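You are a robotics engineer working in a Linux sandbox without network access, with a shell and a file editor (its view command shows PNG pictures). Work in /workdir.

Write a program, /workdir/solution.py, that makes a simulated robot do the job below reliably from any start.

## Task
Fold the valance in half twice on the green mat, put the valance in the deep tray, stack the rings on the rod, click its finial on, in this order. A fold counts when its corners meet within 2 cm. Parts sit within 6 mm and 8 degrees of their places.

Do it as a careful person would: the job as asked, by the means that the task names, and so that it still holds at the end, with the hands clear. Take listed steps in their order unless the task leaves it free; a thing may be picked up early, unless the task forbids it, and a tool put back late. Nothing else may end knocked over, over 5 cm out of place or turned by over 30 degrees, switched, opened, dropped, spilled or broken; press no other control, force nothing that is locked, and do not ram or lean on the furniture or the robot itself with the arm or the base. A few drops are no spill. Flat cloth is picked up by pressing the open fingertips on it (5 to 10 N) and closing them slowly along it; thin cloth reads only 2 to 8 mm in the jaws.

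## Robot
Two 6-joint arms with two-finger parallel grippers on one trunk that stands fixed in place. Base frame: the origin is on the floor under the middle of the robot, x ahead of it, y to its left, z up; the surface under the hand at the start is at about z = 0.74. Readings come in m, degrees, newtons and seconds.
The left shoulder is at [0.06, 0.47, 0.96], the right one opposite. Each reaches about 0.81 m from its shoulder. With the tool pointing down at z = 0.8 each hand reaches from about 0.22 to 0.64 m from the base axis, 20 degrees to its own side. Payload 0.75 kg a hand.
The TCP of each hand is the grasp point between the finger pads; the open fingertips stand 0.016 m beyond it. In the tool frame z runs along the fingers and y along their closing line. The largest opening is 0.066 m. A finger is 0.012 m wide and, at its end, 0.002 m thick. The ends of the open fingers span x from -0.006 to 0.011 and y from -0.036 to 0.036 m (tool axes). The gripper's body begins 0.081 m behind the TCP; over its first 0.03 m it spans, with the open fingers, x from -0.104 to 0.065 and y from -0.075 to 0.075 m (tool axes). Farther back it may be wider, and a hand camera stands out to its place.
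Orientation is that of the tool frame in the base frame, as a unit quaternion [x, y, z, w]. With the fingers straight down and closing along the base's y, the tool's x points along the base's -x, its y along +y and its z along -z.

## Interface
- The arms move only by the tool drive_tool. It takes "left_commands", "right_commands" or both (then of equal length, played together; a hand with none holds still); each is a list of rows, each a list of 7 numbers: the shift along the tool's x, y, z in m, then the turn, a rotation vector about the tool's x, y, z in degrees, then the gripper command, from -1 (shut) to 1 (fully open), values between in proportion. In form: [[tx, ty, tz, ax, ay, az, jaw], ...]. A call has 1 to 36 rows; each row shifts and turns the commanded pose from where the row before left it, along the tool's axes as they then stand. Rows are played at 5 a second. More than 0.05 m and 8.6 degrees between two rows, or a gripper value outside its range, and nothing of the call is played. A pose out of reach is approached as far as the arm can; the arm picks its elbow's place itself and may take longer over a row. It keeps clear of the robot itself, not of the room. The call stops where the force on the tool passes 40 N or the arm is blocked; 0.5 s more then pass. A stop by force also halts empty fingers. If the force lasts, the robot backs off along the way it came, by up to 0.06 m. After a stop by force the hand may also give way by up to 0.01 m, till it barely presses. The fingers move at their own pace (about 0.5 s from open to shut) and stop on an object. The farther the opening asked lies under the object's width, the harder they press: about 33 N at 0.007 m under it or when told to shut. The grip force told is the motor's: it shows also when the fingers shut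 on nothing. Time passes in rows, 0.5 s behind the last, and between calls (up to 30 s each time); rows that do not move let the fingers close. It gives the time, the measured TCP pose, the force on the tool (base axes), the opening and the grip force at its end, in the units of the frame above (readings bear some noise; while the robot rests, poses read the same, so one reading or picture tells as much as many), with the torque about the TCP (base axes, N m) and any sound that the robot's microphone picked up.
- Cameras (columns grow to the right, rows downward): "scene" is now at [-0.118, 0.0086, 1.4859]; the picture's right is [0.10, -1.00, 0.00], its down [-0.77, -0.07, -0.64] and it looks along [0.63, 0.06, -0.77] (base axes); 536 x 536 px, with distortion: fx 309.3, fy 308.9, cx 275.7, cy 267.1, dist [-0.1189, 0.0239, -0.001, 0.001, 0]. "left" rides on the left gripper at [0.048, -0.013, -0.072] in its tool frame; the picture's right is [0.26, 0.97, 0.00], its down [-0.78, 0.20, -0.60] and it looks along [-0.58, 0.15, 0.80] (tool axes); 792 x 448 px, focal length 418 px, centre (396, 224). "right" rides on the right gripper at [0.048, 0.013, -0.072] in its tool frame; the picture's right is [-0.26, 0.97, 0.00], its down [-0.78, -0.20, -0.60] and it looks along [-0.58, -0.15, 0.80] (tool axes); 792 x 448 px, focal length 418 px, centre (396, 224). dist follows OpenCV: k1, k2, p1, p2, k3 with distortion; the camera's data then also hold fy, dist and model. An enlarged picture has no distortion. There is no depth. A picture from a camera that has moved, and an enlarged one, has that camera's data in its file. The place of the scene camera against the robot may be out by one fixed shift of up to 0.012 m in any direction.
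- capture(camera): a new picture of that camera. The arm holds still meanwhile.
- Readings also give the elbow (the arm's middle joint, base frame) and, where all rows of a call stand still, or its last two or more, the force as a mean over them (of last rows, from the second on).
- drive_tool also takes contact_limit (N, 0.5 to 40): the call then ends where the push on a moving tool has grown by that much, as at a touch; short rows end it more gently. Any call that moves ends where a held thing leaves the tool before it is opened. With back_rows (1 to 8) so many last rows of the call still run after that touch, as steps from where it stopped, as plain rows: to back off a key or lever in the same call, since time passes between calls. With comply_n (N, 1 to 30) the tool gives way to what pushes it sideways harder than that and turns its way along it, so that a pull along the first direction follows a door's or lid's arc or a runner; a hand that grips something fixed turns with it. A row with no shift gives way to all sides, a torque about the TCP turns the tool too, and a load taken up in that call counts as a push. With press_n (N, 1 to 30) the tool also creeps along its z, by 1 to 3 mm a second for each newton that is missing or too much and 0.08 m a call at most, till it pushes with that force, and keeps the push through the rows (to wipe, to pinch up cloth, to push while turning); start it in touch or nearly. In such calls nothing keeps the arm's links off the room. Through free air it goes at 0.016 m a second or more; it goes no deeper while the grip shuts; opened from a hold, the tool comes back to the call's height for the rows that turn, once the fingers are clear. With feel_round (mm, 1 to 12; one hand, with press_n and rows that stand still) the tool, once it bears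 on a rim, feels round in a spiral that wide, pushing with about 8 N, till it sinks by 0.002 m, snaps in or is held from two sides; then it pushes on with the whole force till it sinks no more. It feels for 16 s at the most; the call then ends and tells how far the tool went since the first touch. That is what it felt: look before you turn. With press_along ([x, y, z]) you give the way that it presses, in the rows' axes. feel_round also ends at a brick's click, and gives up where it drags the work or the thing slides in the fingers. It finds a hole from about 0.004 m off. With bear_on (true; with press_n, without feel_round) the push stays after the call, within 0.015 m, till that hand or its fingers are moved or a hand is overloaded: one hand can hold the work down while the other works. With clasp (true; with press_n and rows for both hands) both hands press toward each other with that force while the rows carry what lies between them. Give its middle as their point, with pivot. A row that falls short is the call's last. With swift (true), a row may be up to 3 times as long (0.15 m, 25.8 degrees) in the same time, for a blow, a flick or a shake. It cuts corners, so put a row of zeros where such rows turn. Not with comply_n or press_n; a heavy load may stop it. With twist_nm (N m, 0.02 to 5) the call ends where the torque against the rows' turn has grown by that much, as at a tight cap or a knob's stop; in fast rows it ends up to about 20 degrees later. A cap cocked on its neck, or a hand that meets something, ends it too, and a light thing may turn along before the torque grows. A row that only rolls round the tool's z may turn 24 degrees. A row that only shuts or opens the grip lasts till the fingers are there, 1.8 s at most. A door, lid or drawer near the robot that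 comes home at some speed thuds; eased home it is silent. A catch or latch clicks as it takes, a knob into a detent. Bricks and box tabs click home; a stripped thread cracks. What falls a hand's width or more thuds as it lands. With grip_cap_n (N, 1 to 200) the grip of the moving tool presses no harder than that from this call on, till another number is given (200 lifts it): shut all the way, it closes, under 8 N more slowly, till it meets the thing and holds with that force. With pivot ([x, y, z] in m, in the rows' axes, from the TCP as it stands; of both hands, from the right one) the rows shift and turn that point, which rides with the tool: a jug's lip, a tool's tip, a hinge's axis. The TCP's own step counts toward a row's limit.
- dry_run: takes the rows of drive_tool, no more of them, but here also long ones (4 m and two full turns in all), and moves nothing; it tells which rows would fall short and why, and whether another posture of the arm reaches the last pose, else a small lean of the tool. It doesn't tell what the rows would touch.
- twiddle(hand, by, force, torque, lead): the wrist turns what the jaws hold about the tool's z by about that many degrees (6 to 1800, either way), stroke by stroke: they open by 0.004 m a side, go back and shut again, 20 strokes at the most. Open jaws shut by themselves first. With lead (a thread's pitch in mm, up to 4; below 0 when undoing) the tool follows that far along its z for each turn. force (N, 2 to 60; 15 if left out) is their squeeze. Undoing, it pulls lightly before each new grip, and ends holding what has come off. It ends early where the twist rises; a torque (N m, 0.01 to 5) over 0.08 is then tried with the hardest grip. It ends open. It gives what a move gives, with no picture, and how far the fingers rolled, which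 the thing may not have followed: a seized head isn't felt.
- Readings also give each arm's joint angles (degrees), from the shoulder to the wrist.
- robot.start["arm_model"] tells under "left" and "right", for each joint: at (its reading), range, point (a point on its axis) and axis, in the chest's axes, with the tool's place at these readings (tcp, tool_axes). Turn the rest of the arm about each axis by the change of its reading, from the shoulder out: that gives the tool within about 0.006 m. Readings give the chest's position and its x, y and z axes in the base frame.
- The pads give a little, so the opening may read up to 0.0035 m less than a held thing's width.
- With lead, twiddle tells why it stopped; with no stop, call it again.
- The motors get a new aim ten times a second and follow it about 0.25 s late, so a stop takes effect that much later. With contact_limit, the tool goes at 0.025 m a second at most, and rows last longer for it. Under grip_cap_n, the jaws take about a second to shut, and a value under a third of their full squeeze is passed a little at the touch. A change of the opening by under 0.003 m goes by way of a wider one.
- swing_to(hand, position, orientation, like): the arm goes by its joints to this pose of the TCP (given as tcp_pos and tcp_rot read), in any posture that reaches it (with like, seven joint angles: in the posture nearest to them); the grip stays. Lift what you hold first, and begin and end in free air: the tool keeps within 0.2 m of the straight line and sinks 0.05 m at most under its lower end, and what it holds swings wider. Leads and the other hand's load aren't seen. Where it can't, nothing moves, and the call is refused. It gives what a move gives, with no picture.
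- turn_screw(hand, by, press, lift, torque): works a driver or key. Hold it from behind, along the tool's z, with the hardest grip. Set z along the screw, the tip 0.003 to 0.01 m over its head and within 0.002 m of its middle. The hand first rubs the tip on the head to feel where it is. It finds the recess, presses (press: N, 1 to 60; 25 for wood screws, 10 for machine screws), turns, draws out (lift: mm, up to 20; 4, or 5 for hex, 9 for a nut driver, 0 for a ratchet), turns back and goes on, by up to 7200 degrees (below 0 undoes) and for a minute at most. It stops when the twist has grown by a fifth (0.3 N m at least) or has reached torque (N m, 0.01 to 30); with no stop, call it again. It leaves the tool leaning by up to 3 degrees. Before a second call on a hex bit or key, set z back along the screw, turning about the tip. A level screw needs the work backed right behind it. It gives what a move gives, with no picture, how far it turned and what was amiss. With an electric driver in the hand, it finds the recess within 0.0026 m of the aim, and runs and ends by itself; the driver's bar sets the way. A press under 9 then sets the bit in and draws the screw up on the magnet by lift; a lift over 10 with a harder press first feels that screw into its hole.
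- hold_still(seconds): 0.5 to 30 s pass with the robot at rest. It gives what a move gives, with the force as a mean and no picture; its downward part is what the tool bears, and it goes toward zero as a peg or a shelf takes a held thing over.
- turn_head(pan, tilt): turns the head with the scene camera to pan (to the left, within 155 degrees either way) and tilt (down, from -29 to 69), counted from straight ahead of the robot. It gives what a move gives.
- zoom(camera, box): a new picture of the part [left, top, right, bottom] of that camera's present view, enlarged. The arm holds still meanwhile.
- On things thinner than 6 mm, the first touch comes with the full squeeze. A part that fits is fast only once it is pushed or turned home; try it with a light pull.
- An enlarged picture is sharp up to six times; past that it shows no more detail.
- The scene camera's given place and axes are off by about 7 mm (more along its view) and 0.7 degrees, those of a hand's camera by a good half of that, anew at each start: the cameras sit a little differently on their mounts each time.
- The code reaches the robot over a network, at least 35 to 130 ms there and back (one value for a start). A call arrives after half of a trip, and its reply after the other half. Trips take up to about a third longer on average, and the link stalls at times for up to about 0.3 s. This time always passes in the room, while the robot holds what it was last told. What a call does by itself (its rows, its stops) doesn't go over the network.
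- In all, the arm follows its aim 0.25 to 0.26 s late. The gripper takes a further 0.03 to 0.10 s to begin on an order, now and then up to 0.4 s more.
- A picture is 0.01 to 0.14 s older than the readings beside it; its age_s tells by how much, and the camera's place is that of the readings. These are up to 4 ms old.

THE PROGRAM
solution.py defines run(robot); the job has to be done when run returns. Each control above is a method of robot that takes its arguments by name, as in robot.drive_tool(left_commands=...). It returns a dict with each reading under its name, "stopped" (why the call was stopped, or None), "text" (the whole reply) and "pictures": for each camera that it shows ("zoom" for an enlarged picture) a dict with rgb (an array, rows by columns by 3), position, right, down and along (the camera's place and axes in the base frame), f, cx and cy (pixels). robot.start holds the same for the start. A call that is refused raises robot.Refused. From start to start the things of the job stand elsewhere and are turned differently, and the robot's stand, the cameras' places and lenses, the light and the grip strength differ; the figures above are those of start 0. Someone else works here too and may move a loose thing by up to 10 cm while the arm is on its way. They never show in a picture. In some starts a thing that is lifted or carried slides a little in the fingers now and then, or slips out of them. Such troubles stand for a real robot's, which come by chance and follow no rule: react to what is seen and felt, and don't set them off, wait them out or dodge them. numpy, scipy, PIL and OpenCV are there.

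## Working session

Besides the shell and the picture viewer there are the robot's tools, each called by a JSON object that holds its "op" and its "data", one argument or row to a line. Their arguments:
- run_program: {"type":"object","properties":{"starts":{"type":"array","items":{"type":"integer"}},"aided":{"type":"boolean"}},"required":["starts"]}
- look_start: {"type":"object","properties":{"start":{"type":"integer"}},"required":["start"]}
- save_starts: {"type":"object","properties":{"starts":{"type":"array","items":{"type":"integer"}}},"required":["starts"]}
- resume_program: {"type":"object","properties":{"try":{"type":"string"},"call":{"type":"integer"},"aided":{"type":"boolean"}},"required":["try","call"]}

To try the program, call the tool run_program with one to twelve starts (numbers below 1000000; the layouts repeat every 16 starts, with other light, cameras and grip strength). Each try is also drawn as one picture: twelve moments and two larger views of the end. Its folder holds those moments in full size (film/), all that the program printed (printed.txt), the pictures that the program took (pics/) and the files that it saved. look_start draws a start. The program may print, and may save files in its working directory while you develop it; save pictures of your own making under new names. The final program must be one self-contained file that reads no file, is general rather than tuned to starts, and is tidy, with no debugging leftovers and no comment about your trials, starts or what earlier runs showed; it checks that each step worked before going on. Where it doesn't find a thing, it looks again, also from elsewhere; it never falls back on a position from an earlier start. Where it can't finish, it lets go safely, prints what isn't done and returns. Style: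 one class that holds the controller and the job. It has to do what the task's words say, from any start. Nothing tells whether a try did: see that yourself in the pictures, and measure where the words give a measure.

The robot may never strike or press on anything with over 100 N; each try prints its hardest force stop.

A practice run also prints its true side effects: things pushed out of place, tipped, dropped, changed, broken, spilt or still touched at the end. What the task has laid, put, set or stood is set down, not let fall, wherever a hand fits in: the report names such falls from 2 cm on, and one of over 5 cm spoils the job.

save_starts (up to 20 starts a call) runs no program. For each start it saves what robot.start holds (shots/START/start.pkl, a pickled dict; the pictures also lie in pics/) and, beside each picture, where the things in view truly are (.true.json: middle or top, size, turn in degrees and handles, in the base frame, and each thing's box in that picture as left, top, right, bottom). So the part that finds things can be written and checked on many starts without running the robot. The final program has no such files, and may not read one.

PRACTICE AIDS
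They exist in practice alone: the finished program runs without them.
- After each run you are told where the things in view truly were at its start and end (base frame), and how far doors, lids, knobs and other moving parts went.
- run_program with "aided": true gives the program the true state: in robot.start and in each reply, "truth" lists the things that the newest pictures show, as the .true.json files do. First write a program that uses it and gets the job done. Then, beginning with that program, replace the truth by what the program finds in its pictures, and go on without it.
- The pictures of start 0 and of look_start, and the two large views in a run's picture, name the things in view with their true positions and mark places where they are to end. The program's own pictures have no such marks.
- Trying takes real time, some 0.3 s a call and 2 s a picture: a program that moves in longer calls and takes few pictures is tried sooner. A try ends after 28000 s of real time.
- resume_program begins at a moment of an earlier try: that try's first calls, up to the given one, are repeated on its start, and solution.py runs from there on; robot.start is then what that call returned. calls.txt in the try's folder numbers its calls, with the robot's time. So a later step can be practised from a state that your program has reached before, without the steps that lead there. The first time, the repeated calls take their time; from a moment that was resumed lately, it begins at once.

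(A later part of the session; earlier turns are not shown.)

View /workdir/v/t.png

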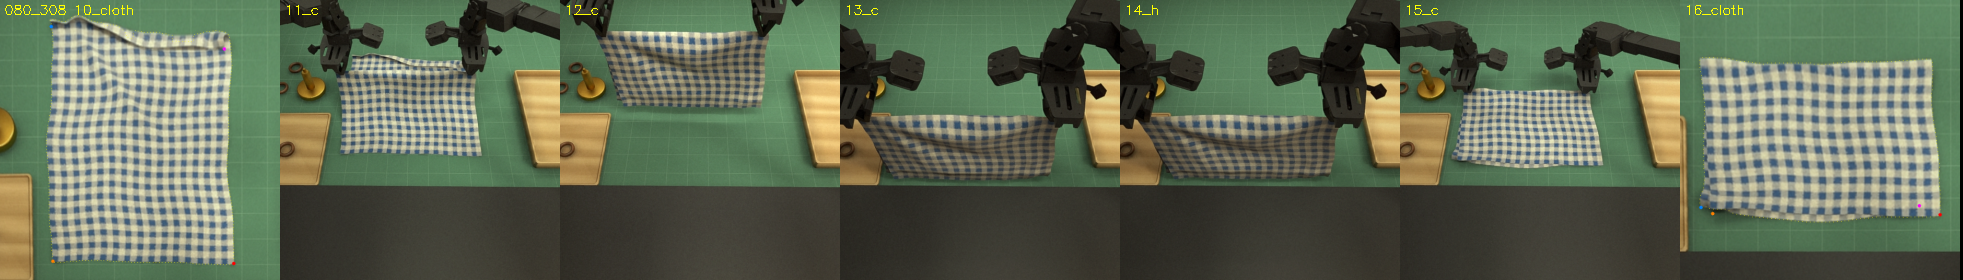

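```bash
cd /workdir && ls && wc -l src/* && cat src/00_head.py src/60_cloth.py
```

```text
__pycache__
base.py
build.py
dev.py
e1.py
e10.py
e11.py
e12.py
e13.py
e14.py
e15.py
e16.py
e17.py
e18.py
e19.py
e2.py
e20.py
e21.py
e22.py
e23.py
e24.py
e25.py
e26.py
e27.py
e28.py
e29.py
e3.py
e30.py
e31.py
e32.py
e33.py
e34.py
e35.py
e36.py
e37.py
e38.py
e39.py
e4.py
e40.py
e41.py
e42.py
e43.py
e44.py
e45.py
e46.py
e47.py
e48.py
e49.py
e5.py
e50.py
e51.py
e52.py
e53.py
e6.py
e7.py
e8.py
e9.py
ed.py
fitarm.py
full.py
grid.py
mk.sh
ms.py
off1.py
pics
rel.py
runs
seq.py
sheet.py
shots
solution.py
src
start0
t.py
t1.py
t2.py
t3.py
t4.py
t5.py
t6.py
t7.py
t_aim.py
t_cal.py
t_cl.py
t_cl2.py
t_col.py
t_fin.py
t_flap.py
t_fr.py
t_geo.py
t_hov.py
t_lay.py
t_loc.py
t_loc2.py
t_prof.py
t_st.py
t_top.py
tab.py
tips.py
tools.py
v
   79 src/00_head.py
   55 src/10_geom.py
  123 src/20_cam.py
   91 src/30_arm.py
  143 src/40_move.py
   66 src/50_look.py
  117 src/53_locate.py
  140 src/55_find.py
  292 src/60_cloth.py
  299 src/70_rings.py
   37 src/80_job.py
 1442 total
"""Open out and fold a valance, lay it in the deep tray, stack the rings on the rod, click the finial on.

All places are kept in the frame of the cutting mat, whose printed grid serves to correct the
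cameras and, through the hand cameras, the arms.  Poses are 4 x 4 matrices; a hand's pose is that
of the point between its fingertips.
"""
import contextlib

import cv2
import numpy as np
from scipy import ndimage
from scipy.optimize import least_squares
from scipy.spatial.transform import Rotation

HANDS = ("left", "right")
UP = np.array([0.0, 0.0, 1.0])
MAT_Z = 0.74
MAT_RGB = np.array([85.0, 122.0, 88.0], np.float32)   # pictures are balanced to give the mat this colour
GRID = 0.05
MAX_GAP = 0.066
TIP = np.array([0.003, 0.0, 0.016])   # middle of the fingertips in the tool frame
PRESS = 0.002                         # how far below the surface the fingertips are sent, for 5 to 10 N
REACH = 0.578                         # shoulder to wrist, with the elbow still a little bent
WRIST_BEND = np.radians(119)
SIGHTS = ((0.34, 0.18, 0.19, 10, 0), (0.56, 0.17, 0.15, -25, 25), (0.56, 0.3, 0.16, -70, 0),   # x, y, height, yaw and lean
          (0.42, 0.4, 0.15, -110, 0), (0.3, 0.3, 0.15, -45, -12), (0.45, 0.25, 0.15, -20, 10),  # from which to see the grid
          (0.6, 0.35, 0.15, -30, 20), (0.36, 0.2, 0.15, -60, 0))

VALANCE = np.array([0.477, 0.347])
FOLDED = {1: np.array([0.24, 0.349]), 2: np.array([0.235, 0.167])}   # the top layer's size, by number of folds
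TOUCH = {1: 0.0025, 2: 0.006}         # height of fingertips that draw along the top layer only
MEET = 0.02                           # corners this close have met
RUMPLED = 0.96                        # part of its length that a rumpled edge spans
DEEP_TRAY = np.array([0.30, 0.24, 0.03])
RING_TRAY = np.array([0.21, 0.15, 0.009])
TRAY_FLOOR, TRAY_RIM = 0.005, 0.005
RING_RADIUS, RING_HEIGHT = 0.021, 0.0105
BASE_RADIUS, BASE_HEIGHT = 0.040, 0.0155
SHAFT_RADIUS, SHAFT_TOP, PEG_TOP = 0.0113, 0.078, 0.089
FINIAL = ((0.015, 0), (0.0167, 0.003), (0.017, 0.018), (0.0132, 0.027), (0.006, 0.031))   # radius and height
PARTS = {"ring": (RING_RADIUS, RING_HEIGHT / 2, 0.0008),   # radius, its height, and that of the fingertips
         "finial": (0.0165, 0.014, 0.0055)}
LIKE_ENOUGH = {"ring": 0.55, "finial": 0.5, "rod": 0.55, "deep tray": 0.8, "ring tray": 0.8}


class Failed(Exception):
    """A step could not be finished."""


class Slipped(Exception):
    """The cloth is not, or no longer, in both hands."""


class Job:
    def __init__(self, robot):
        self.robot = robot
        self.state = robot.start
        self.phase = None                                  # where the grid's lines lie
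        self.scene_error = np.eye(4)
        self.gains = {}
        self.hung = False                                  # whether the valance has been hung out yet
        self.stacked = 0
        self.misses = []                                   # places where a part has been tried for
        self.carried = None                                # the part in the left hand, and where it was taken
        self.tray_home = None                              # where the deep tray belongs, while it is drawn up
        self.shoulder, self.links = {}, {}
        for hand in HANDS:
            model = robot.start["arm_model"][hand]
            points = np.array([model["point"][i] for i in (1, 3, 5)] + [model["tcp"]])
            self.shoulder[hand] = points[0] + robot.start["chest position"]
            self.links[hand] = np.linalg.norm(np.diff(points, axis=0), axis=1)
        self.errors = {hand: np.zeros(19) for hand in HANDS}
        self.sightings = {hand: [] for hand in HANDS}
        self.tip_pixels = {}
        self.command = {hand: self.reading(hand) for hand in HANDS}
        self.goal = {hand: self.where(hand) for hand in HANDS}
        self.adrift = set(HANDS)                           # hands whose command isn't known exactly
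        self.gap = {hand: MAX_GAP for hand in HANDS}


    # ------------------------------------------------------------------ handling cloth

    def across(self, hand, point, closing, height):
        """A pose at the point whose fingers close along this direction, leaning outward as needed."""
        ahead = self.left_of(closing)
        ahead = ahead * np.sign(ahead @ (point - self.shoulder[hand][:2]))
        pose = self.downward(self.at(point, height), self.yaw_of(ahead))
        return self.reachable(hand, pose, -pose[:3, 1])

    def has_cloth(self, hand):
        return self.state[hand + "_finger_gap"] > 0.0008

    def come_down(self, poses, gap):
        """Bring the open hands down on these poses from above."""
        self.travel({hand: self.reachable(hand, self.shifted(pose, 0.1 * UP)) for hand, pose in poses.items()}, gap)
        self.move({hand: self.reachable(hand, self.shifted(pose, 0.03 * UP)) for hand, pose in poses.items()}, grip_cap_n=200)
        self.move(poses, speed=0.05)

    def rise(self, hands, height=0.1):
        """Take the hands straight up, to this height at least."""
        lifts = {hand: max(MAT_Z + height - self.goal[hand][2, 3], 0) * UP for hand in hands}
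        self.move({hand: self.reachable(hand, self.shifted(self.goal[hand], lift)) for hand, lift in lifts.items()}, speed=0.12)
        for hand in hands:
            self.anchor(hand)

    def pinch(self, poses, gap=0.04):
        """Pleat up the cloth between the fingers at both hands' poses; a hand that gets none tries farther in and lower."""
        middle = np.mean([pose[:3, 3] for pose in poses.values()], axis=0)
        for _ in range(3):
            self.come_down(poses, gap)
            if not self.grip(poses, 0.003, 6):
                self.grip(poses, 0.003, 2)
            self.grip(poses, 0.0, 3, grip_cap_n=8)
            self.st('pinched',poses)
            poses = {hand: self.shifted(pose, 0.002 * self.unit(middle - pose[:3, 3]) - 0.001 * UP)
                     for hand, pose in poses.items() if not self.has_cloth(hand)}
            if not poses:
                return
            self.rise(poses, 0.05)
        raise Slipped

    def scoop(self, holds, reach=0.032):
        """Slide one finger under a folded edge while the other comes over it; holds are (edge, way inward, yaw)."""
        def pose(hand, gap):
            edge, inward, yaw = holds[hand]
            tilt = np.radians(16 if hand == "left" else 23)
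            axes = self.turn(tilt * np.cross(np.r_[inward, 0], UP)) @ self.downward(UP, yaw)[:3, :3]
            closing = axes[:, 1] * np.sign(axes[:2, 1] @ inward)
            lower = self.at(edge + (reach - 0.005 - gap * np.cos(tilt)) * inward, 0.002 * np.sin(tilt))
            lean = closing * np.sign(np.cross(lower - self.shoulder[hand], UP) @ closing)
            return self.reachable(hand, self.pose(lower + gap / 2 * closing, axes), lean)

        gaps = np.linspace(reach + 0.002, 0.006, 8)
        self.come_down({hand: pose(hand, gaps[0]) for hand in holds}, gaps[0])
        if not self.play({hand: [(pose(hand, gap), gap) for gap in gaps[1:]] for hand in holds}):
            self.play({hand: [(pose(hand, gaps[-1]), gaps[-1])] * 2 for hand in holds})
        self.grip(holds, 0.0, 3, grip_cap_n=12)
        self.st('scooped')
        if not all(map(self.has_cloth, holds)):
            raise Slipped

    def take_hold(self, stretch=0.0):
        """Note how the two hands hold the cloth, to carry it as on a bar.  Gives the bar's middle and direction."""
        left, right = (self.goal[hand][:2, 3] for hand in HANDS)
        heading = self.yaw_of(left - right) - 90
        self.span = np.linalg.norm(left - right) + stretch
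        self.hold = {hand: self.turn(-np.radians(heading) * UP) @ self.goal[hand][:3, :3] for hand in HANDS}
        return (left + right) / 2, heading

    def bar(self, heading, stations):
        """The hands' paths that take the bar, square to the heading, through (x, y, height) stations."""
        paths = {}
        for hand, side in zip(HANDS, (1, -1)):
            axes = self.turn(np.radians(heading) * UP) @ self.hold[hand]
            offset = side * self.span / 2 * self.left_of(self.heading(heading))
            paths[hand] = [self.reachable(hand, self.pose(self.at(offset + (x, y), height), axes)) for x, y, height in stations]
        return paths

    def carry(self, heading, stations, speed=0.12, rest=0):
        if not self.move(self.bar(heading, stations), speed, rest=rest) or not all(map(self.has_cloth, HANDS)):
            raise Slipped
        for hand in HANDS:
            self.anchor(hand)

    def lay(self, heading, start, path, gap, sweep, speed=0.1):
        """Hang the cloth, lay it down along a path of (distance from start, height), and sweep the open fingers out of it."""
        stations = [(*(start + distance * self.heading(heading)), height) for distance, height in path + sweep]
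        self.carry(heading, stations[:1], rest=4)
        self.carry(heading, stations[1:len(path)], speed)
        self.grip(HANDS, gap, 2)
        self.move(self.bar(heading, stations[len(path):]), speed=0.1)
        self.park(*HANDS)

    # ------------------------------------------------------------------ the valance

    def see_tray(self):
        """The deep tray's middle and the direction of its long side."""
        for centre, size in (((0.43, -0.28), 0.6), ((0.5, -0.2), 1.1)):
            tray = self.find_tray(self.scene_view(self.at(centre, 0), size), "deep tray", np.array(centre))
            if tray is not None:
                return tray
        raise Failed("the deep tray is not to be seen")

    def choose_lane(self):
        """Where to fold: where both hands reach, left of the deep tray and beyond the mat's near edge."""
        centre, yaw = self.see_tray()
        left = centre[1] + np.abs(self.heading(yaw)[::-1]) @ DEEP_TRAY[:2] / 2
        self.lane = max(0.035, left + VALANCE[1] / 2 + 0.015)
        rgb, places = self.top_view(self.scene_view(self.at((0.3, 0), 0), 0.5), (0.3, 0), 0.4, pixel=0.002)
        self.near = max(0.25, places[self.is_mat(rgb).mean(axis=1) > 0.3, 0, 0].min(initial=0.3) + 0.018)
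        self.note('lane',self.lane,self.near)

    def open_out(self, outline):
        """Hang the valance by the ends of a short edge and lay it down flat."""
        flap = None if self.hung else self.flap_holds(outline)
        holds = flap or self.edge_holds(outline, P['edge'] if self.count_folds(outline) == 0 else 0.028)
        self.pinch({"left": self.across("left", *holds["left"], 0.002 if flap else -PRESS),
                    "right": self.across("right", *holds["right"], -PRESS)}, 0.036)
        self.rise(HANDS, 0.08)
        self.hung = True
        self.hold = {hand: self.downward(UP, yaw)[:3, :3] for hand, yaw in zip(HANDS, (-90, 90))}
        for heading, x, height, slack in ((-30 if flap else 0, 0.4, 0.25, 0.085), (0, 0.3, 0.48, 0.072)):
            self.span = VALANCE[1] - slack
            self.carry(heading, [(x, self.lane, height)], 0.2)
        self.span = VALANCE[1] - 0.062
        path = [(-0.06, 0.5), (-0.04, 0.46), (0.055, 0.385), (0.275, 0.17), (0.385, 0.06), (0.42, 0.03)]
        self.lay(0, np.array([0.275, self.lane]), path, 0.024, [(0.425, 0.07), (0.33, 0.15)], 0.15)

    def fold_first(self, outline):
        """Lift the valance by the middles of its long edges, so that it hangs double, and lay it down so."""
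        self.learn_corner(outline)
        corners = self.corners(outline)
        edges = {hand: self.along(outline, corners[index], way, VALANCE[0] / 2)
                 for hand, index, way in (("left", 3, -1), ("right", 0, 1))}
        self.pinch({hand: self.across(hand, point + 0.016 * inward, self.left_of(inward), -PRESS)
                    for hand, (point, inward) in edges.items()})
        middle, _ = self.take_hold(0.004)
        for back, height in ((0.015, 0.1), (0.065, 0.27)):
            self.carry(0, [(middle[0] - back, self.lane, height)], 0.15)
        path = [(-0.025, 0.25), (-0.01, 0.225), (0.1, 0.14), (0.2, 0.045), (0.23, 0.012), (0.245, 0.008)]
        self.lay(0, np.array([self.near, self.lane]), path, 0.024, [(0.28, 0.02), (0.28, 0.1)], 0.12)

    def stroke(self, hand, point, closing, height, shift):
        """Touch the cloth with the fingertips and draw it along."""
        pose = self.across(hand, point, closing, height)
        self.come_down({hand: pose}, 0.012)
        self.move({hand: self.shifted(pose, np.r_[shift, 0])}, speed=0.02, rest=1)
        self.rise([hand])
        self.park(hand)

    def dress(self, hand, outline, floor, folds):
        """Bring the corners together: a light touch draws the top layer along, a firmer one also the one under it.

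        Gives the outline and how far the corners then lie apart.
        """
        touch, sense, stalls, before = TOUCH[folds], 1, 0, None
        for strokes in range(8):
            outline = self.see_cloth((outline.min(axis=0) + outline.max(axis=0)) / 2, FOLDED[folds].max() + 0.16, floor + 0.003)
            origin, ways, top, nearest, leftmost = self.see_corners(outline, FOLDED[folds], floor + TOUCH[folds] + 0.002)
            loose = np.hypot(np.linalg.norm([nearest - top, leftmost - top], axis=1), (0.003 * folds, 0.004)).max()
            notch = np.linalg.norm(nearest - leftmost)
            apart, firm = max(loose, notch), folds == 2 and notch > loose
            if before is not None and before[0] == firm and before[1] - apart < 0.001:
                stalls += 1
                moved = np.linalg.norm(origin + top @ ways - before[2]) > 0.004
                touch += 0.001 if moved else -0.0015
                sense *= -1 if moved and firm else 1
            if folds == 1:
                excess = np.maximum(top - (0.011, 0.006), 0)
                way, length = (0.6 * excess[1], 0) - excess, 1.3 * np.linalg.norm(excess) + 0.003
                done = np.linalg.norm(excess) < 0.0025 or (stalls > 1 and apart < 0.017)
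            else:
                way = sense * (nearest - leftmost) if firm else (nearest + leftmost) / 2 + 0.002 - top
                length, done = 1.5 * (apart - 0.0125) if firm else apart - 0.009, apart < 0.0145 + 0.0005 * strokes
            self.note('top', folds, top * 1000, nearest * 1000, leftmost * 1000, np.array([loose, notch, touch]) * 1000, firm, stalls)
            if done or strokes == 7:
                return outline, apart
            before, inset = (firm, apart, origin + top @ ways), (0.02, 0.012) if firm else (0.027, 0.021)
            self.stroke(hand, origin + (top + inset) @ ways, ways[1], floor + touch - 0.003 * firm,
                        np.clip(length, 0.006, 0.014) * self.unit(way) @ ways)

    def fold_second(self, outline):
        """Lift the double valance by the middles of its crease and of its lower layer's free edge, and lay it to the left."""
        corners = self.corners(outline)
        near, far = (self.along(outline, corners[start], 1, np.linalg.norm(corners[start] - corners[end]) / 2)[0]
                     for start, end in ((3, 0), (1, 2)))
        ahead = self.unit(far - near)
        bare = self.bare_strip(near, ahead)
        self.note('bare', bare)
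        near = near + 0.004 * self.left_of(ahead) + np.clip(bare - 0.011, 0.001, 0.006) * ahead
        self.pinch({"right": self.downward(self.at(near, -0.003), self.yaw_of(-ahead)),
                    "left": self.across("left", far - 0.018 * ahead, self.left_of(ahead), -PRESS)})
        middle, heading = self.take_hold(0.002)
        self.carry(heading, [(*middle, 0.08)])
        self.carry(-90, [(*middle, 0.2)])
        path = [(-0.018, 0.185), (-0.006, 0.16), (0.072, 0.1), (0.132, 0.045), (0.162, 0.014), (0.174, 0.012)]
        self.lay(-90, np.array([middle[0], self.lane + 0.163]), path, 0.028, [(0.204, 0.025), (0.204, 0.1)])

    def fold_valance(self):
        """Take the valance on from whatever state it is seen in, till it lies folded twice.  Gives its outline."""
        for _ in range(14):
            outline = self.see_cloth((0.5, self.lane), 0.7)
            folds = self.count_folds(outline)
            self.checkpoint(f'folds{folds}')
            if folds:
                outline, apart = self.dress("left", outline, 0, folds)
                self.checkpoint(f'dressed{folds}')
                if folds == 2:
                    return outline
                folds = folds if apart < MEET else None
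            try:
                {None: self.open_out, 0: self.fold_first, 1: self.fold_second}[folds](outline)
            except Slipped:
                self.note('SLIP')
                self.let_go()
        raise Failed("the valance would not lie folded")

    def slide_tray(self, place, yaw):
        """Slide the deep tray there by its left wall.  Gives its middle and direction before and after."""
        def wall(middle, direction, height):
            point = middle + (DEEP_TRAY[1] - TRAY_RIM) / 2 * self.left_of(self.heading(direction))
            return self.downward(self.at(point, height), direction, 10)

        tray, first = self.see_tray(), None
        for _ in range(4):
            self.travel({"right": self.reachable("right", wall(*tray, 0.1))}, 0.02)
            held = self.move({"right": [wall(*tray, height) for height in (0.05, 0.019)]}, speed=0.08)
            if held:
                self.grip(["right"], 0.0, 3, grip_cap_n=200)
                held = abs(self.state["right_finger_gap"] - TRAY_RIM) < 0.0025
            self.st('wall',['right'])
            if held:
                self.move({"right": wall(place, yaw, 0.019)}, speed=0.1, rest=2)
            self.grip(["right"], 0.018, 2)
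            self.rise(["right"])
            self.park("right")
            taken, tray = tray, self.see_tray()
            if held and first is None:
                first = taken[0] + tray[0] - place, taken[1]
            self.note('tray',taken[0]*1000,taken[1],tray[0]*1000,tray[1])
            if first is not None and np.linalg.norm(tray[0] - place) < 0.012 and abs(tray[1] - yaw) < 4:
                return first, tray
        raise Failed("the deep tray could not be slid")

    def drag_in(self, outline, tray):
        """Take the folded valance by its crease and drag it low over the tray's wall, which keeps the layers together."""
        (x, y), yaw = tray
        corners = self.corners(outline)
        inward = self.left_of(self.unit(corners[1] - corners[0]))
        length = np.linalg.norm(corners[1] - corners[0])
        self.scoop({hand: (self.along(outline, corners[0], 1, distance)[0], inward, self.yaw_of(way * self.left_of(inward)))
                    for hand, distance, way in (("left", 0.022, 1), ("right", length - 0.026, -1))})
        middle, heading = self.take_hold()
        self.hold = {hand: self.downward(UP, own)[:3, :3] for hand, own in zip(HANDS, (90, -90))}
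        self.carry(heading, [(*middle, 0.045)], 0.08)
        path = (0.12, 0.055), (0.06, 0.055), (0.0, 0.05), (-0.045, 0.035), (-0.068, 0.019)
        self.carry(87 + yaw, [(x + 0.008, y + side, height) for side, height in path], 0.08)
        self.grip(HANDS, 0.024, 2)
        self.move(self.bar(87 + yaw, [(x + 0.008, y - 0.076, height) for height in (0.04, 0.1)]), speed=0.1)
        self.park(*HANDS)

    def lies_in(self, outline, tray):
        offsets = (outline - tray[0]) @ self.turn(np.radians(tray[1]) * UP)[:2, :2]
        return (np.abs(offsets) < DEEP_TRAY[:2] / 2).all()

    def put_in_tray(self):
        """Draw the tray up to the folded valance, put that in, and slide the tray back."""
        outline = self.see_cloth((0.4, self.lane + 0.08), 0.5)
        corners = self.corners(outline)
        self.tray_home, tray = self.slide_tray((corners[0] + corners[1]) / 2 + (0.01, -0.039 - DEEP_TRAY[1] / 2), 0)
        for _ in range(3):
            try:
                self.drag_in(outline, tray)
            except Slipped:
                self.note('SLIP')
                self.let_go()
            self.checkpoint('dragged')
            outline = self.see_cloth(tray[0], 0.4, TRAY_FLOOR + 0.003)
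            if self.lies_in(outline, tray) or self.count_folds(outline) != 2:
                break
        if not self.lies_in(outline, tray) or self.count_folds(outline) != 2:
            raise Failed("the valance does not lie folded in the tray")
        apart = self.dress("right", outline, TRAY_FLOOR, 2)[1]
        self.return_tray()
        if apart > MEET:
            print(f"Not done: the corners of the valance lie {100 * apart:.1f} cm apart in the tray.")

    def return_tray(self):
        home, self.tray_home = self.tray_home, None
        if home is not None:
            self.slide_tray(*home)
```

```bash
cd /workdir && cat dev.py mk.sh build.py full.py ed.py
```

```text
# ---- development harness
import pickle, time, os
np.set_printoptions(precision=1, suppress=True, linewidth=200)
class Spy:
    def __init__(s, r, n=0): s.r=r; s.n=n; s.start=r.start; s.Refused=r.Refused; s.last=r.start
    def __getattr__(s, k):
        f=getattr(s.r,k)
        def g(**kw):
            s.n+=1; s.last=f(**kw); return s.last
        return g
class Dev(Job):
    verbose=False
    def play(self, steps, **o):
        ok=super().play(steps, **o)
        if self.verbose or not ok:
            for h in steps:
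                w=self.where(h); g=[p for p,_ in steps[h] if p is not None]; g=g[-1] if g else w
                self.note(f"{'' if ok else 'STOP '}#{self.robot.n} t={self.state['t']:.0f} {h[0]} n={len(steps[h])} at",(w[:3,3]-[0,0,MAT_Z])*1000,'err',(w-g)[:3,3]*1000,np.degrees(self.turn_of(w[:3,:3]@g[:3,:3].T)),'F',self.state[h+'_contact_force'],f"gap {self.state[h+'_finger_gap']*1000:.1f} {self.state[h+'_grasp_force']}",o or '',self.state['stopped'] or '')
        extra=[l for l in self.state['text'].split('\n') if not l.startswith(('t:','left_','right_','chest','head pan','left joints allow','right joints allow','stops so far','stopped in'))]
        if extra: self.note('    TEXT',extra)
        if 'out of reach' in self.state['text']: print('OUT OF REACH',self.robot.n)
        return ok
    def checkpoint(self,name):
        d={k:v for k,v in self.__dict__.items() if k not in('robot',)}
        d['_n']=self.robot.n
        name+='' if not os.path.exists(f'ck_{name}.pkl') else f'_{self.robot.n}'
        pickle.dump(d,open(f'ck_{name}.pkl','wb')); self.note('CHECKPOINT',name,'call',self.robot.n,'t',self.state['t'])
    @classmethod
    def restore(cls,robot,path):
        d=pickle.load(open(path,'rb')); j=cls.__new__(cls); j.robot=Spy(robot,d.pop('_n')); j.__dict__.update(d); return j
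    def resync(self):
        self.state=self.robot.start
        for h in HANDS:
            self.command[h]=self.reading(h); self.goal[h]=self.where(h); self.gap[h]=self.state[h+'_finger_gap']; self.adrift.add(h); self.anchor(h)
    def truth(self,name='valance'):
        return [t for t in self.robot.last.get('truth',[]) if t['name']==name]
    def off(self):
        return np.r_[(self.phase-[0.002,0.0275]+0.025)%0.05-0.025,0]
    def tc(self,label=''):
        t=self.truth()
        if not t: return None
        c=np.array(t[0]['own_corners'])+self.off(); d=lambda a,b:round(np.linalg.norm(c[a]-c[b])*1000)
        self.note('TRUTH',label,((c-[0,0,MAT_Z])*1000).round().astype(int).tolist(),'top',t[0]['top_z'],'open',t[0].get('lies_open'),'gaps',[d(*p) for p in((0,1),(2,3),(0,2),(0,3),(1,2),(1,3))])
        return c
    def keep(self,name,v):
        cv2.imwrite(f's{self.shots:02d}_{name}.png',np.clip(v['rgb'],0,255).astype(np.uint8)[...,::-1]); pickle.dump((v,self.robot.last.get('truth'),self.off()),open(f's{self.shots:02d}_{name}.pkl','wb'))
    def snap(self,name,centre=(0.45,0.05),size=0.7,hands=()):
        self.shots=getattr(self,'shots',0)+1
        if size: self.keep(name,self.scene_view(self.at(centre,0),size)); self.tc(name)
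        for h in hands: self.keep(name+'_'+h[0],self.hand_view(h,learn=False))
    def scene_view(self,*a):
        self.lastview=super().scene_view(*a); return self.lastview
    def see_cloth(self,centre,size,height=0.003):
        o=super().see_cloth(centre,size,height); self.shots=getattr(self,'shots',0)+1
        pickle.dump((self.lastview,self.robot.last.get('truth'),self.off()),open(f's{self.shots:02d}_cloth.pkl','wb'))
        m=(o.min(0)+o.max(0))/2; S=(o.max(0)-o.min(0)).max()+0.06; px=S/500
        rgb,pl=self.top_view(self.lastview,m,S,height,px); im=np.clip(rgb,0,255).astype(np.uint8)[...,::-1].copy()
        P=lambda p:np.int32(np.round((pl[0,0]-p[...,:2])[...,::-1]/px))
        for p in P(o[::6]): im[p[1],p[0]]=(0,255,255)
        t=self.truth(); lo=t[0]['lies_open'] if t else 0; k=self.count_folds(o)
        c=self.tc('in' if height>0.005 else {None:'open',0:'open',1:'f1',2:'f2'}[k])
        for i,p in enumerate([] if c is None else c): cv2.circle(im,tuple(P(p)),3,[(0,0,255),(255,0,255),(255,128,0),(0,128,255)][i],-1)
        cv2.imwrite(f's{self.shots:02d}_cloth.png',im); self.note('corners',(self.corners(o)*1000).round().tolist())
        return o
    def report(self):
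        for h in HANDS:
            e=self.errors[h]; self.note(h,len(self.sightings[h]),h in self.tip_pixels,np.degrees(e[:6]),e[6:9]*1e3,np.degrees(e[9:11]),e[11:13]*1e3,e[13:16]*1e3,np.degrees(e[16:]))
        self.note('phase',self.phase*1000,'scene',self.head['pose'][:3,:3]@self.scene_error[:3,3]*1000,np.degrees(self.turn_of(self.scene_error[:3,:3])))
    def st(self,l,hands=HANDS):
        self.note(l,f"#{self.robot.n} t={self.state['t']:.0f}",[(h[0],((self.where(h)[:3,3]-[0,0,MAT_Z])*1000).round().tolist(),self.state[h+'_contact_force'][2],round(self.state[h+'_finger_gap']*1000,1),self.state[h+'_grasp_force']) for h in hands])
    def dbg(self,kind,view,hand,held,foot,rod):
        T=lambda n:[np.array(t['centre'])+self.off() for t in self.truth(n)]
        tr=T('curtain ring' if kind=='ring' else 'ball finial'); 
        self.note('aim',kind,'moved in hand',((foot-(hand@held)[:3,3])*1000),'gap',round(self.state['left_finger_gap']*1000,1),end=' ')
        if tr:
            t=max(tr,key=lambda p:p[2]); self.note('err',(foot-t+[0,0,0.005 if kind=='ring' else 0.0155])*1000,'tilt',max(self.truth('curtain ring' if kind=='ring' else 'ball finial'),key=lambda t:t['centre'][2])['tilt'],end=' ')
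        if rod is not None and T('curtain ring rod'): self.note('rod err',(rod-T('curtain ring rod')[0][:2])*1000,end=' ')
        self.note('')
    def dbh(self,kind,view,place):
        f=self.locate(view,kind,place,0.02,self.floor_at(place))
        tr=[np.array(t['centre'])+self.off() for t in self.truth('curtain ring' if kind=='ring' else 'ball finial')]
        if f and tr: self.note('hover',kind,round(f[0][0],2),min((f[0][1]-t[:2] for t in tr),key=np.linalg.norm)*1000)
    def note(self,*a,**k):
        print(*a,**k,file=open('log.txt','a'))
P={'bare':0.0105}
def variant(*options):
    import fcntl
    with open('/workdir/v/variant.txt','r+') as f:
        fcntl.flock(f,fcntl.LOCK_EX); k=int(f.read()); f.seek(0); f.write(str(k+1))
    print('variant',options[k%len(options)],file=open('log.txt','a')); return options[k%len(options)]
#!/bin/bash
# mk.sh exp.py : development build
cd /workdir; cat src/[0-8]*.py dev.py $1 > solution.py; python3 -m py_compile solution.py
"""Final build: the sources without their development lines."""
import glob,re,ast,sys
lines=[]
for f in sorted(glob.glob('/workdir/src/[0-8]*.py')):
    lines+=[l for l in open(f).read().rstrip('\n').split('\n') if not re.match(r'\s*self\.(note|st|snap|dbg|dbh|checkpoint)\(',l)]+['']
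s='\n'.join(lines).rstrip('\n')+'\n\n\ndef run(robot):\n    Job(robot).run()\n'
s=re.sub(r'\n{3,}(?=    )','\n\n',s)
assert not re.search(r'\bP\[',s)
t=ast.parse(s)
defs=[n.name for n in ast.walk(t) if isinstance(n,ast.FunctionDef)]
print('unused methods',[d for d in defs if d not in('__init__','run') and len(re.findall(r'\b'+d+r'\b',s))<2])
consts=[x.id for n in t.body if isinstance(n,ast.Assign) for x in ast.walk(n.targets[0]) if isinstance(x,ast.Name)]
print('unused constants',[c for c in consts if len(re.findall(r'\b'+c+r'\b',s))<2])
for n in ast.walk(t):
    if isinstance(n,ast.FunctionDef):
        st={x.id for x in ast.walk(n) if isinstance(x,ast.Name) and isinstance(x.ctx,ast.Store)}|{a.arg for a in n.args.args}
        ld={x.id for x in ast.walk(n) if isinstance(x,ast.Name) and isinstance(x.ctx,ast.Load)}
        if st-ld-{'_','self'}: print('unused in',n.name,st-ld-{'_','self'})
missing={a for a in re.findall(r'self\.(\w+)\(',s)}-set(defs); print('missing',missing)
print(len(s.split('\n')),'lines; longest',max(map(len,s.split('\n'))))
open('/workdir/solution.py','w').write(s)
def run(robot):
    Dev(Spy(robot)).run()
class F:
    def __init__(s,p): s.p=p; s.s=open(p).read()
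    def sub(s,old,new):
        assert s.s.count(old)==1,(s.s.count(old),old); s.s=s.s.replace(old,new); return s
    def block(s,start,end,new):
        a=s.s.index(start); b=s.s.index(end,a) if end else len(s.s); s.s=s.s[:a]+new+s.s[b:]; return s
    def save(s): open(s.p,'w').write(s.s)
```

```bash
cd /workdir && cat src/55_find.py src/80_job.py src/40_move.py
```

```text
    # ------------------------------------------------------------------ finding the valance

    @staticmethod
    def disc(radius):
        return cv2.getStructuringElement(cv2.MORPH_ELLIPSE, (2 * int(radius) + 1,) * 2)

    def cloth_mask(self, rgb):
        """The valance in a top view: blue checks and the pale ones next to them."""
        red, green, blue = np.exp(self.colours(rgb))
        checks = ndimage.binary_opening((blue > 1.22 * red) & (blue > 1.22 * green), iterations=2)
        mask = (green ** 2 < 0.8 * red * blue) & (blue > 0.68 * red) & ((blue > 0.7) | (blue > 1.3 * red))
        mask &= ndimage.distance_transform_edt(~checks) < 24
        labels, count = ndimage.label(ndimage.binary_opening(ndimage.binary_fill_holes(mask)))
        if not count or checks.sum() < 300:
            return None
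        return labels == 1 + np.argmax(ndimage.sum(checks, labels, np.arange(count) + 1))

    def see_cloth(self, centre, size, height=0.003):
        """The valance's outline, counterclockwise; if it isn't wholly within size of centre, look wider."""
        for centre, size in ((centre, size), ((0.5, 0.0), 1.1)):
            view = self.scene_view(self.at(centre, 0), size)
            rgb, places = self.top_view(view, centre, size, height)
            mask = self.cloth_mask(rgb)
            if mask is not None and not (mask[[0, -1]].any() or mask[:, [0, -1]].any()):
                break
        if mask is None:
            raise Failed("the valance is not in view")
        self.cloth_view = view
        contour = max(cv2.findContours(mask.astype(np.uint8), cv2.RETR_EXTERNAL, cv2.CHAIN_APPROX_NONE)[0], key=len)
        return places[contour[:, 0, 1], contour[:, 0, 0]]

    def extreme(self, outline, direction):
        """The tip of an outline in this direction."""
        score = outline @ self.unit(direction)
        return outline[score > score.max() - 0.0015].mean(axis=0) + 0.001 * self.unit(direction)

    def corners(self, outline):
        """Near right, far right, far left and near left corner of an outline that is roughly a rectangle."""
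        ahead = self.heading((cv2.minAreaRect(np.float32(outline))[2] + 45) % 90 - 45)
        return np.array([self.extreme(outline, x * ahead + y * self.left_of(ahead))
                         for x, y in ((-1, -1), (1, -1), (1, 1), (-1, 1))])

    def count_folds(self, outline):
        """How often the valance is folded, by the sides and the area of its outline; None if it lies in disorder."""
        corners = self.corners(outline)
        sides = np.linalg.norm(np.roll(corners, -1, axis=0) - corners, axis=1)
        for folds, (size, slack) in enumerate(((VALANCE, 0.075), (FOLDED[1] + 0.005, 0.025), (FOLDED[2] + 0.006, 0.025))):
            if np.abs(sides - np.tile(size, 2)).max() < slack and cv2.contourArea(np.float32(outline)) > 0.85 * size.prod():
                return folds
        return None

    def along(self, outline, corner, way, distance):
        """The point at this distance from a corner along the outline, counterclockwise or not, and the way inward there."""
        line = np.roll(outline, -np.linalg.norm(outline - corner, axis=1).argmin(), axis=0)
        line = np.roll(line[::-1], 1, axis=0) if way < 0 else line
        line = ndimage.gaussian_filter1d(line[:len(line) // 2], 8, axis=0, mode="nearest")
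        line[0] = corner
        lengths = np.r_[0, np.cumsum(np.linalg.norm(np.diff(line, axis=0), axis=1))]
        before, point, after = np.transpose([np.interp(distance + np.array([-0.03, 0, 0.03]), lengths, part) for part in line.T])
        return point, way * self.left_of(self.unit(after - before))

    def flap_holds(self, outline):
        """Where to pinch both ends of a short edge whose one corner is folded over, as (point, closing direction), or None."""
        hull = cv2.convexHull(np.float32(outline))[:, 0].astype(float)
        spans = np.linalg.norm(hull[:, None] - hull, axis=2)
        free, opposite = sorted(hull[list(np.unravel_index(spans.argmax(), spans.shape))], key=lambda end: end[1])
        beside = self.left_of(opposite - free)
        crease_end, other_crease = self.extreme(outline, -beside), self.extreme(outline, beside)
        crease_start = self.extreme(outline, self.left_of(free - crease_end))
        short, long = RUMPLED * VALANCE[::-1] - np.linalg.norm([crease_start - free, crease_end - opposite], axis=1)
        crease = np.linalg.norm(crease_end - crease_start)
        if min(short, long) < 0.08 or abs(np.hypot(short, long) - crease) > 0.04:
            return None
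        way, foot = self.unit(crease_end - crease_start), (crease ** 2 + short ** 2 - long ** 2) / (2 * crease)
        tip = crease_start + foot * way + np.sqrt(short ** 2 - foot ** 2) * self.left_of(way)
        holds = {}
        for hand, corner, ends, (inset, margin) in (("left", tip, (crease_end, crease_start), (0.032, 0.023)),
                                                    ("right", free, (other_crease, crease_start), (0.024, 0.028))):
            lengthwise, crosswise = (self.unit(end - corner) for end in ends)
            holds[hand] = (corner + inset * lengthwise + margin * crosswise, lengthwise)
        return holds

    def edge_holds(self, outline, inset):
        """Where to pinch the two corners that lie nearest to the robot, as (point, closing direction)."""
        corners, holds = self.corners(outline), {}
        for hand, index, way in (("left", 3, -1), ("right", 0, 1)):
            lengthwise, crosswise = (self.unit(self.along(outline, corners[index], own, 0.06)[0] - corners[index])
                                     for own in (way, -way))
            holds[hand] = (corners[index] + inset * lengthwise + 0.026 * crosswise, lengthwise)
        return holds

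    def checks(self, corner, yaw, low, high, height):
        """The cloth's checks as last seen, from low to high millimetres inside the near left corner."""
        ahead, steps = self.heading(yaw), np.arange(low, high) / 1000
        places = corner + steps[:, None, None] * ahead - steps[:, None] * self.left_of(ahead)
        pixels = np.float32(self.project(self.cloth_view, np.dstack([places, np.full(places.shape[:2], MAT_Z + height)])))
        red, _, blue = self.colours(cv2.remap(self.cloth_view["rgb"], pixels[..., 0], pixels[..., 1], cv2.INTER_LINEAR))
        return blue - red

    def learn_corner(self, outline):
        """Note how the checks lie at the flat valance's near left corner, which stays on top in both folds."""
        corners = self.corners(outline)
        self.corner_checks = self.checks(corners[3], self.yaw_of(corners[2] - corners[3]), 3, 45, 0.002)

    def bare_strip(self, edge, ahead):
        """How far the top layer's near edge lies behind this point of the outline, by its checks."""
        scores = cv2.matchTemplate(self.checks(edge + 0.035 * self.left_of(ahead), self.yaw_of(ahead), 1, 66, 0.004),
                                   self.corner_checks, cv2.TM_CCOEFF_NORMED)
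        return (cv2.minMaxLoc(scores)[3][1] - 2) / 1000

    def see_corners(self, outline, size, height):
        """The folded valance's corners at its near left, as steps inward from the near and the left edge.

        The top layer's is found by its checks, and by its size one repeat of them is told from the next; those that lie
        farthest out show in the outline.  Gives where the steps begin, their two ways, and the top, nearest and leftmost corner.
        """
        corners = self.corners(outline)
        yaw = self.yaw_of(corners[2] - corners[3])
        ways = np.array([self.heading(yaw), self.heading(yaw - 90)])
        origin = (outline[np.linalg.norm(outline - corners[3], axis=1) < 0.022] @ ways.T).min(axis=0) @ ways
        expected = (np.diag(ways @ corners[[2, 0]].T) - size) @ ways
        steps, matches = np.stack(np.mgrid[-3:28, -3:28], axis=-1).reshape(-1, 2) / 1000, []
        for own in yaw + np.arange(-12, 13, 3):
            scores = cv2.matchTemplate(self.checks(origin, own, 0, 72, height), self.corner_checks, cv2.TM_CCOEFF_NORMED).ravel()
            places = origin + steps @ np.array([self.heading(own), self.heading(own - 90)])
            ranks = scores - 3 * np.linalg.norm(places - expected, axis=1)
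            matches.append((ranks.max(), places[ranks.argmax()]))
        top = ways @ (max(matches, key=lambda match: match[0])[1] - origin) - 0.001
        edge = (outline - origin) @ ways.T
        nearest, leftmost = self.edge_end(edge), self.edge_end(edge[:, ::-1])[::-1]
        return origin, ways, top, nearest + (0.001, -0.002), leftmost - 0.001

    @staticmethod
    def edge_end(points):
        """Where the edge ends that runs down the second axis toward the origin."""
        points = points[(points[:, 0] < 0.025) & (points[:, 1] < 0.06)]
        edge = points[points[:, 1] > 0.028]
        slant = np.clip(np.polyfit(edge[:, 1], edge[:, 0], 1)[0], -0.2, 0.2) if len(edge) > 10 else 0
        return points[np.argmin(points @ (1, 0.2 - slant))]

    # ------------------------------------------------------------------ the job

    def let_go(self):
        """Set down what the hands hold, open them and take them clear."""
        if self.carried is not None:
            self.put_back()
        lowered = {}
        for hand in HANDS:
            x, y, height = self.goal[hand][:3, 3] - MAT_Z * UP
            if self.gap[hand] == 0 and self.has_cloth(hand) and height > 0.06:
                pose = self.pose(self.at((min(x + height, 0.6), y), 0.04), self.goal[hand][:3, :3])
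                lowered[hand] = self.reachable(hand, pose)
        if lowered:
            self.move(lowered, speed=0.12)
        self.grip([hand for hand in HANDS if self.gap[hand] < 0.028] or HANDS, 0.028, 2)
        self.rise(HANDS, 0.15)
        self.park(*HANDS)

    def run(self):
        steps = [("fold the valance twice", (self.calibrate, self.choose_lane, self.fold_valance)),
                 ("put the valance in the deep tray", (self.put_in_tray,)),
                 ("stack the rings on the rod", (self.stack_rings,)),
                 ("click the finial on", (self.click_finial,))]
        try:
            while steps:
                for action in steps[0][1]:
                    action()
                    self.checkpoint(action.__name__)
                steps.pop(0)
            self.note('DONE')
        except (Failed, self.robot.Refused) as error:
            print(f"Not done: {', '.join(name for name, _ in steps)} ({error}).")
            self.note('FAILED',error)
            for tidy_up in (self.let_go, self.return_tray):
                with contextlib.suppress(Failed, self.robot.Refused):
                    tidy_up()
    # ------------------------------------------------------------------ moving

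    def joint_change(self, joints, start, end):
        """The small turns of the joints that take the tool from start to end."""
        columns = [np.r_[np.cross(axis, start[:3, 3] - point), axis] for axis, point in joints]
        motion = np.r_[end[:3, 3] - start[:3, 3], self.turn_of(end[:3, :3] @ start[:3, :3].T)]
        return np.linalg.lstsq(np.transpose(columns), motion, rcond=3e-3)[0]

    @staticmethod
    def slack(joints):
        """How far each joint rests from its command after turning forward, and after turning back."""
        weight = joints[5][1] + 0.1 * joints[5][0]
        arm, forearm = (np.linalg.norm((weight - joints[index][1])[:2]) for index in (1, 2))
        sag = [0, min(2.8 * arm - 0.24, 1.2), np.clip(7.7 * forearm - 1.5, 0.4, 1.4), 0, 0, 0.05]
        friction = [np.interp(arm, (0.35, 0.6), (0.35, 0.15)), min(0.1 + 1.3 * arm, 0.78), 0.5, 0.2, 0.18, 0.35]
        return np.radians(np.subtract(sag, friction)), np.radians(np.add(sag, friction))

    def commands(self, hand, poses, insist):
        """Commands that lead the poses by as much as the joints will stay behind."""
        last, command, commands = self.reading(hand), self.command[hand], []
        lag = self.joint_change(self.joints(hand, last), command, last)
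        for pose in poses:
            if pose is not None:
                wanted = self.command_for(hand, pose)
                joints = self.joints(hand, wanted)
                low, high = self.slack(joints)
                if insist:
                    low, high = np.minimum(low, lag), np.maximum(high, lag)
                lag = np.clip(lag - 8 * self.joint_change(joints, last, wanted), low, high)
                led = self.arm_error(hand, joints, np.r_[-lag, np.zeros(13)]) @ wanted
                length, angle = self.apart(command, led)
                last, command = wanted, self.between(command, led, 1 / max(1, length / 0.049, angle / 8.4))
            commands.append(command)
        return commands

    def row(self, start, end, gap):
        shift = start[:3, :3].T @ (end[:3, 3] - start[:3, 3])
        turn = np.degrees(self.turn_of(start[:3, :3].T @ end[:3, :3]))
        return [float(value) for value in (*shift, *turn, np.clip(2 * gap / MAX_GAP - 1, -1, 1))]

    def play(self, steps, insist=False, **options):
        """Play one call of (pose, gap) steps for each hand named; no pose holds still.  True if it ran to its end."""
        rows, ends = {}, {}
        for hand, own in steps.items():
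            poses, gaps = zip(*own)
            commands = [self.command[hand]] + self.commands(hand, poses, insist)
            rows[hand + "_commands"] = [self.row(*step) for step in zip(commands, commands[1:], gaps)]
            ends[hand] = commands[-1]
        self.state = self.robot.drive_tool(**rows, **options)
        whole = not self.state["stopped"] and "out of reach" not in self.state["text"]
        for hand, own in steps.items():
            self.gap[hand] = own[-1][1]
            if whole and "press_n" not in options:
                self.command[hand] = ends[hand]
                self.goal[hand] = ([self.goal[hand]] + [pose for pose, _ in own if pose is not None])[-1]
            else:
                self.command[hand], self.goal[hand] = self.reading(hand), self.where(hand)
                self.adrift.add(hand)
        return whole

    def move(self, paths, speed=0.2, gap=None, rest=0, **options):
        """Take the hands together through their lists of poses, the jaws going to gap on the way."""
        poses = {hand: [self.goal[hand]] + (path if isinstance(path, list) else [path]) for hand, path in paths.items()}
        steps = {hand: [] for hand in paths}
        for leg in range(len(next(iter(poses.values()))) - 1):
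            length, angle = np.max([self.apart(*own[leg:leg + 2]) for own in poses.values()], axis=0)
            count = int(np.ceil(max(1, angle / 7.5, 5 * length / speed) - 1e-3))
            for hand, own in poses.items():
                steps[hand] += [(self.between(own[leg], own[leg + 1], (index + 1) / count),
                                 self.gap[hand] if gap is None else gap) for index in range(count)]
        steps = {hand: own + own[-1:] * rest for hand, own in steps.items()}
        for first in range(0, len(next(iter(steps.values()))), 36):
            if not self.play({hand: own[first:first + 36] for hand, own in steps.items()}, **options):
                return False
        return True

    def settle(self, hands, within=0.001, tries=3):
        """Take out what the joints' friction has left between the hands and their goals."""
        for _ in range(tries):
            off = [hand for hand in hands if self.apart(self.where(hand), self.goal[hand])[0] > within]
            if not off:
                break
            self.play({hand: [(self.goal[hand], self.gap[hand])] for hand in off}, insist=True)

    def grip(self, hands, gap, rows=1, **options):
        """Bring the jaws to this gap, evenly over so many rows."""
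        return self.play({hand: [(None, own) for own in np.linspace(self.gap[hand], gap, rows + 1)[1:]]
                          for hand in hands}, **options)

    def anchor(self, hand):
        """After a stop the robot's command isn't known exactly; in free air, set it anew."""
        if hand in self.adrift:
            command = self.command_for(hand, self.goal[hand])
            self.state = self.robot.swing_to(hand=hand, position=command[:3, 3].tolist(),
                                             orientation=Rotation.from_matrix(command[:3, :3]).as_quat().tolist(),
                                             like=list(map(float, self.state[hand + "_joint angles"])))
            self.command[hand] = command
            self.adrift.remove(hand)

    def can_reach(self, hand, poses):
        commands = [self.command[hand]] + [self.command_for(hand, pose) for pose in poses]
        rows = [self.row(*step, self.gap[hand]) for step in zip(commands, commands[1:])]
        return "every row is in reach" in self.robot.dry_run(**{hand + "_commands": rows})


    def bearing(self, hand, place):
        return self.yaw_of(place[:2] - self.shoulder[hand][:2])

    def wrist_span(self, hand, pose):
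        return np.linalg.norm(pose[:3, 3] - (self.links[hand][2] + TIP[2]) * pose[:3, 2] - self.shoulder[hand])

    def reachable(self, hand, pose, axis=None):
        """The pose, leaning about a level axis by as much as the arm needs to reach it; near the trunk, only sideways."""
        if axis is None:
            outward = (pose[:3, 3] - self.shoulder[hand]) * (np.clip(10 * pose[0, 3] - 3, 0, 1), 1, 0)
            axis = self.unit(np.cross(outward, UP))
        for lean in np.radians(np.arange(0, 65, 1)):
            leaning = self.pose(pose[:3, 3], self.turn(lean * axis) @ pose[:3, :3])
            forearm = self.joints(hand, leaning @ self.pose(-TIP))[3][0]
            if self.wrist_span(hand, leaning) <= REACH and forearm @ leaning[:3, 2] > np.cos(WRIST_BEND):
                break
        return leaning

    def travel(self, poses, gap=None):
        """Go through free air to these poses, turning each wrist the way round that its range allows."""
        paths = {}
        for hand, pose in poses.items():
            ends = self.goal[hand], pose
            twists = [(self.yaw_of(-end[:, 0]) - self.bearing(hand, end[:3, 3]) + 180) % 360 - 180 for end in ends]
            middle = self.between(*ends, 0.5)
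            if abs(twists[1] - twists[0]) > 60:
                middle = self.downward(middle[:3, 3], self.bearing(hand, middle[:3, 3]) + np.mean(twists))
            paths[hand] = [self.reachable(hand, middle), pose]
        self.move(paths, speed=0.25, gap=gap)
        for hand in poses:
            self.anchor(hand)

    def rest_pose(self, hand):
        side = 1 if hand == "left" else -1
        return self.downward(self.at((0.24, 0.44 * side), 0.3), -15 * side)

    def park(self, *hands):
        self.travel({hand: self.rest_pose(hand) for hand in hands})
```

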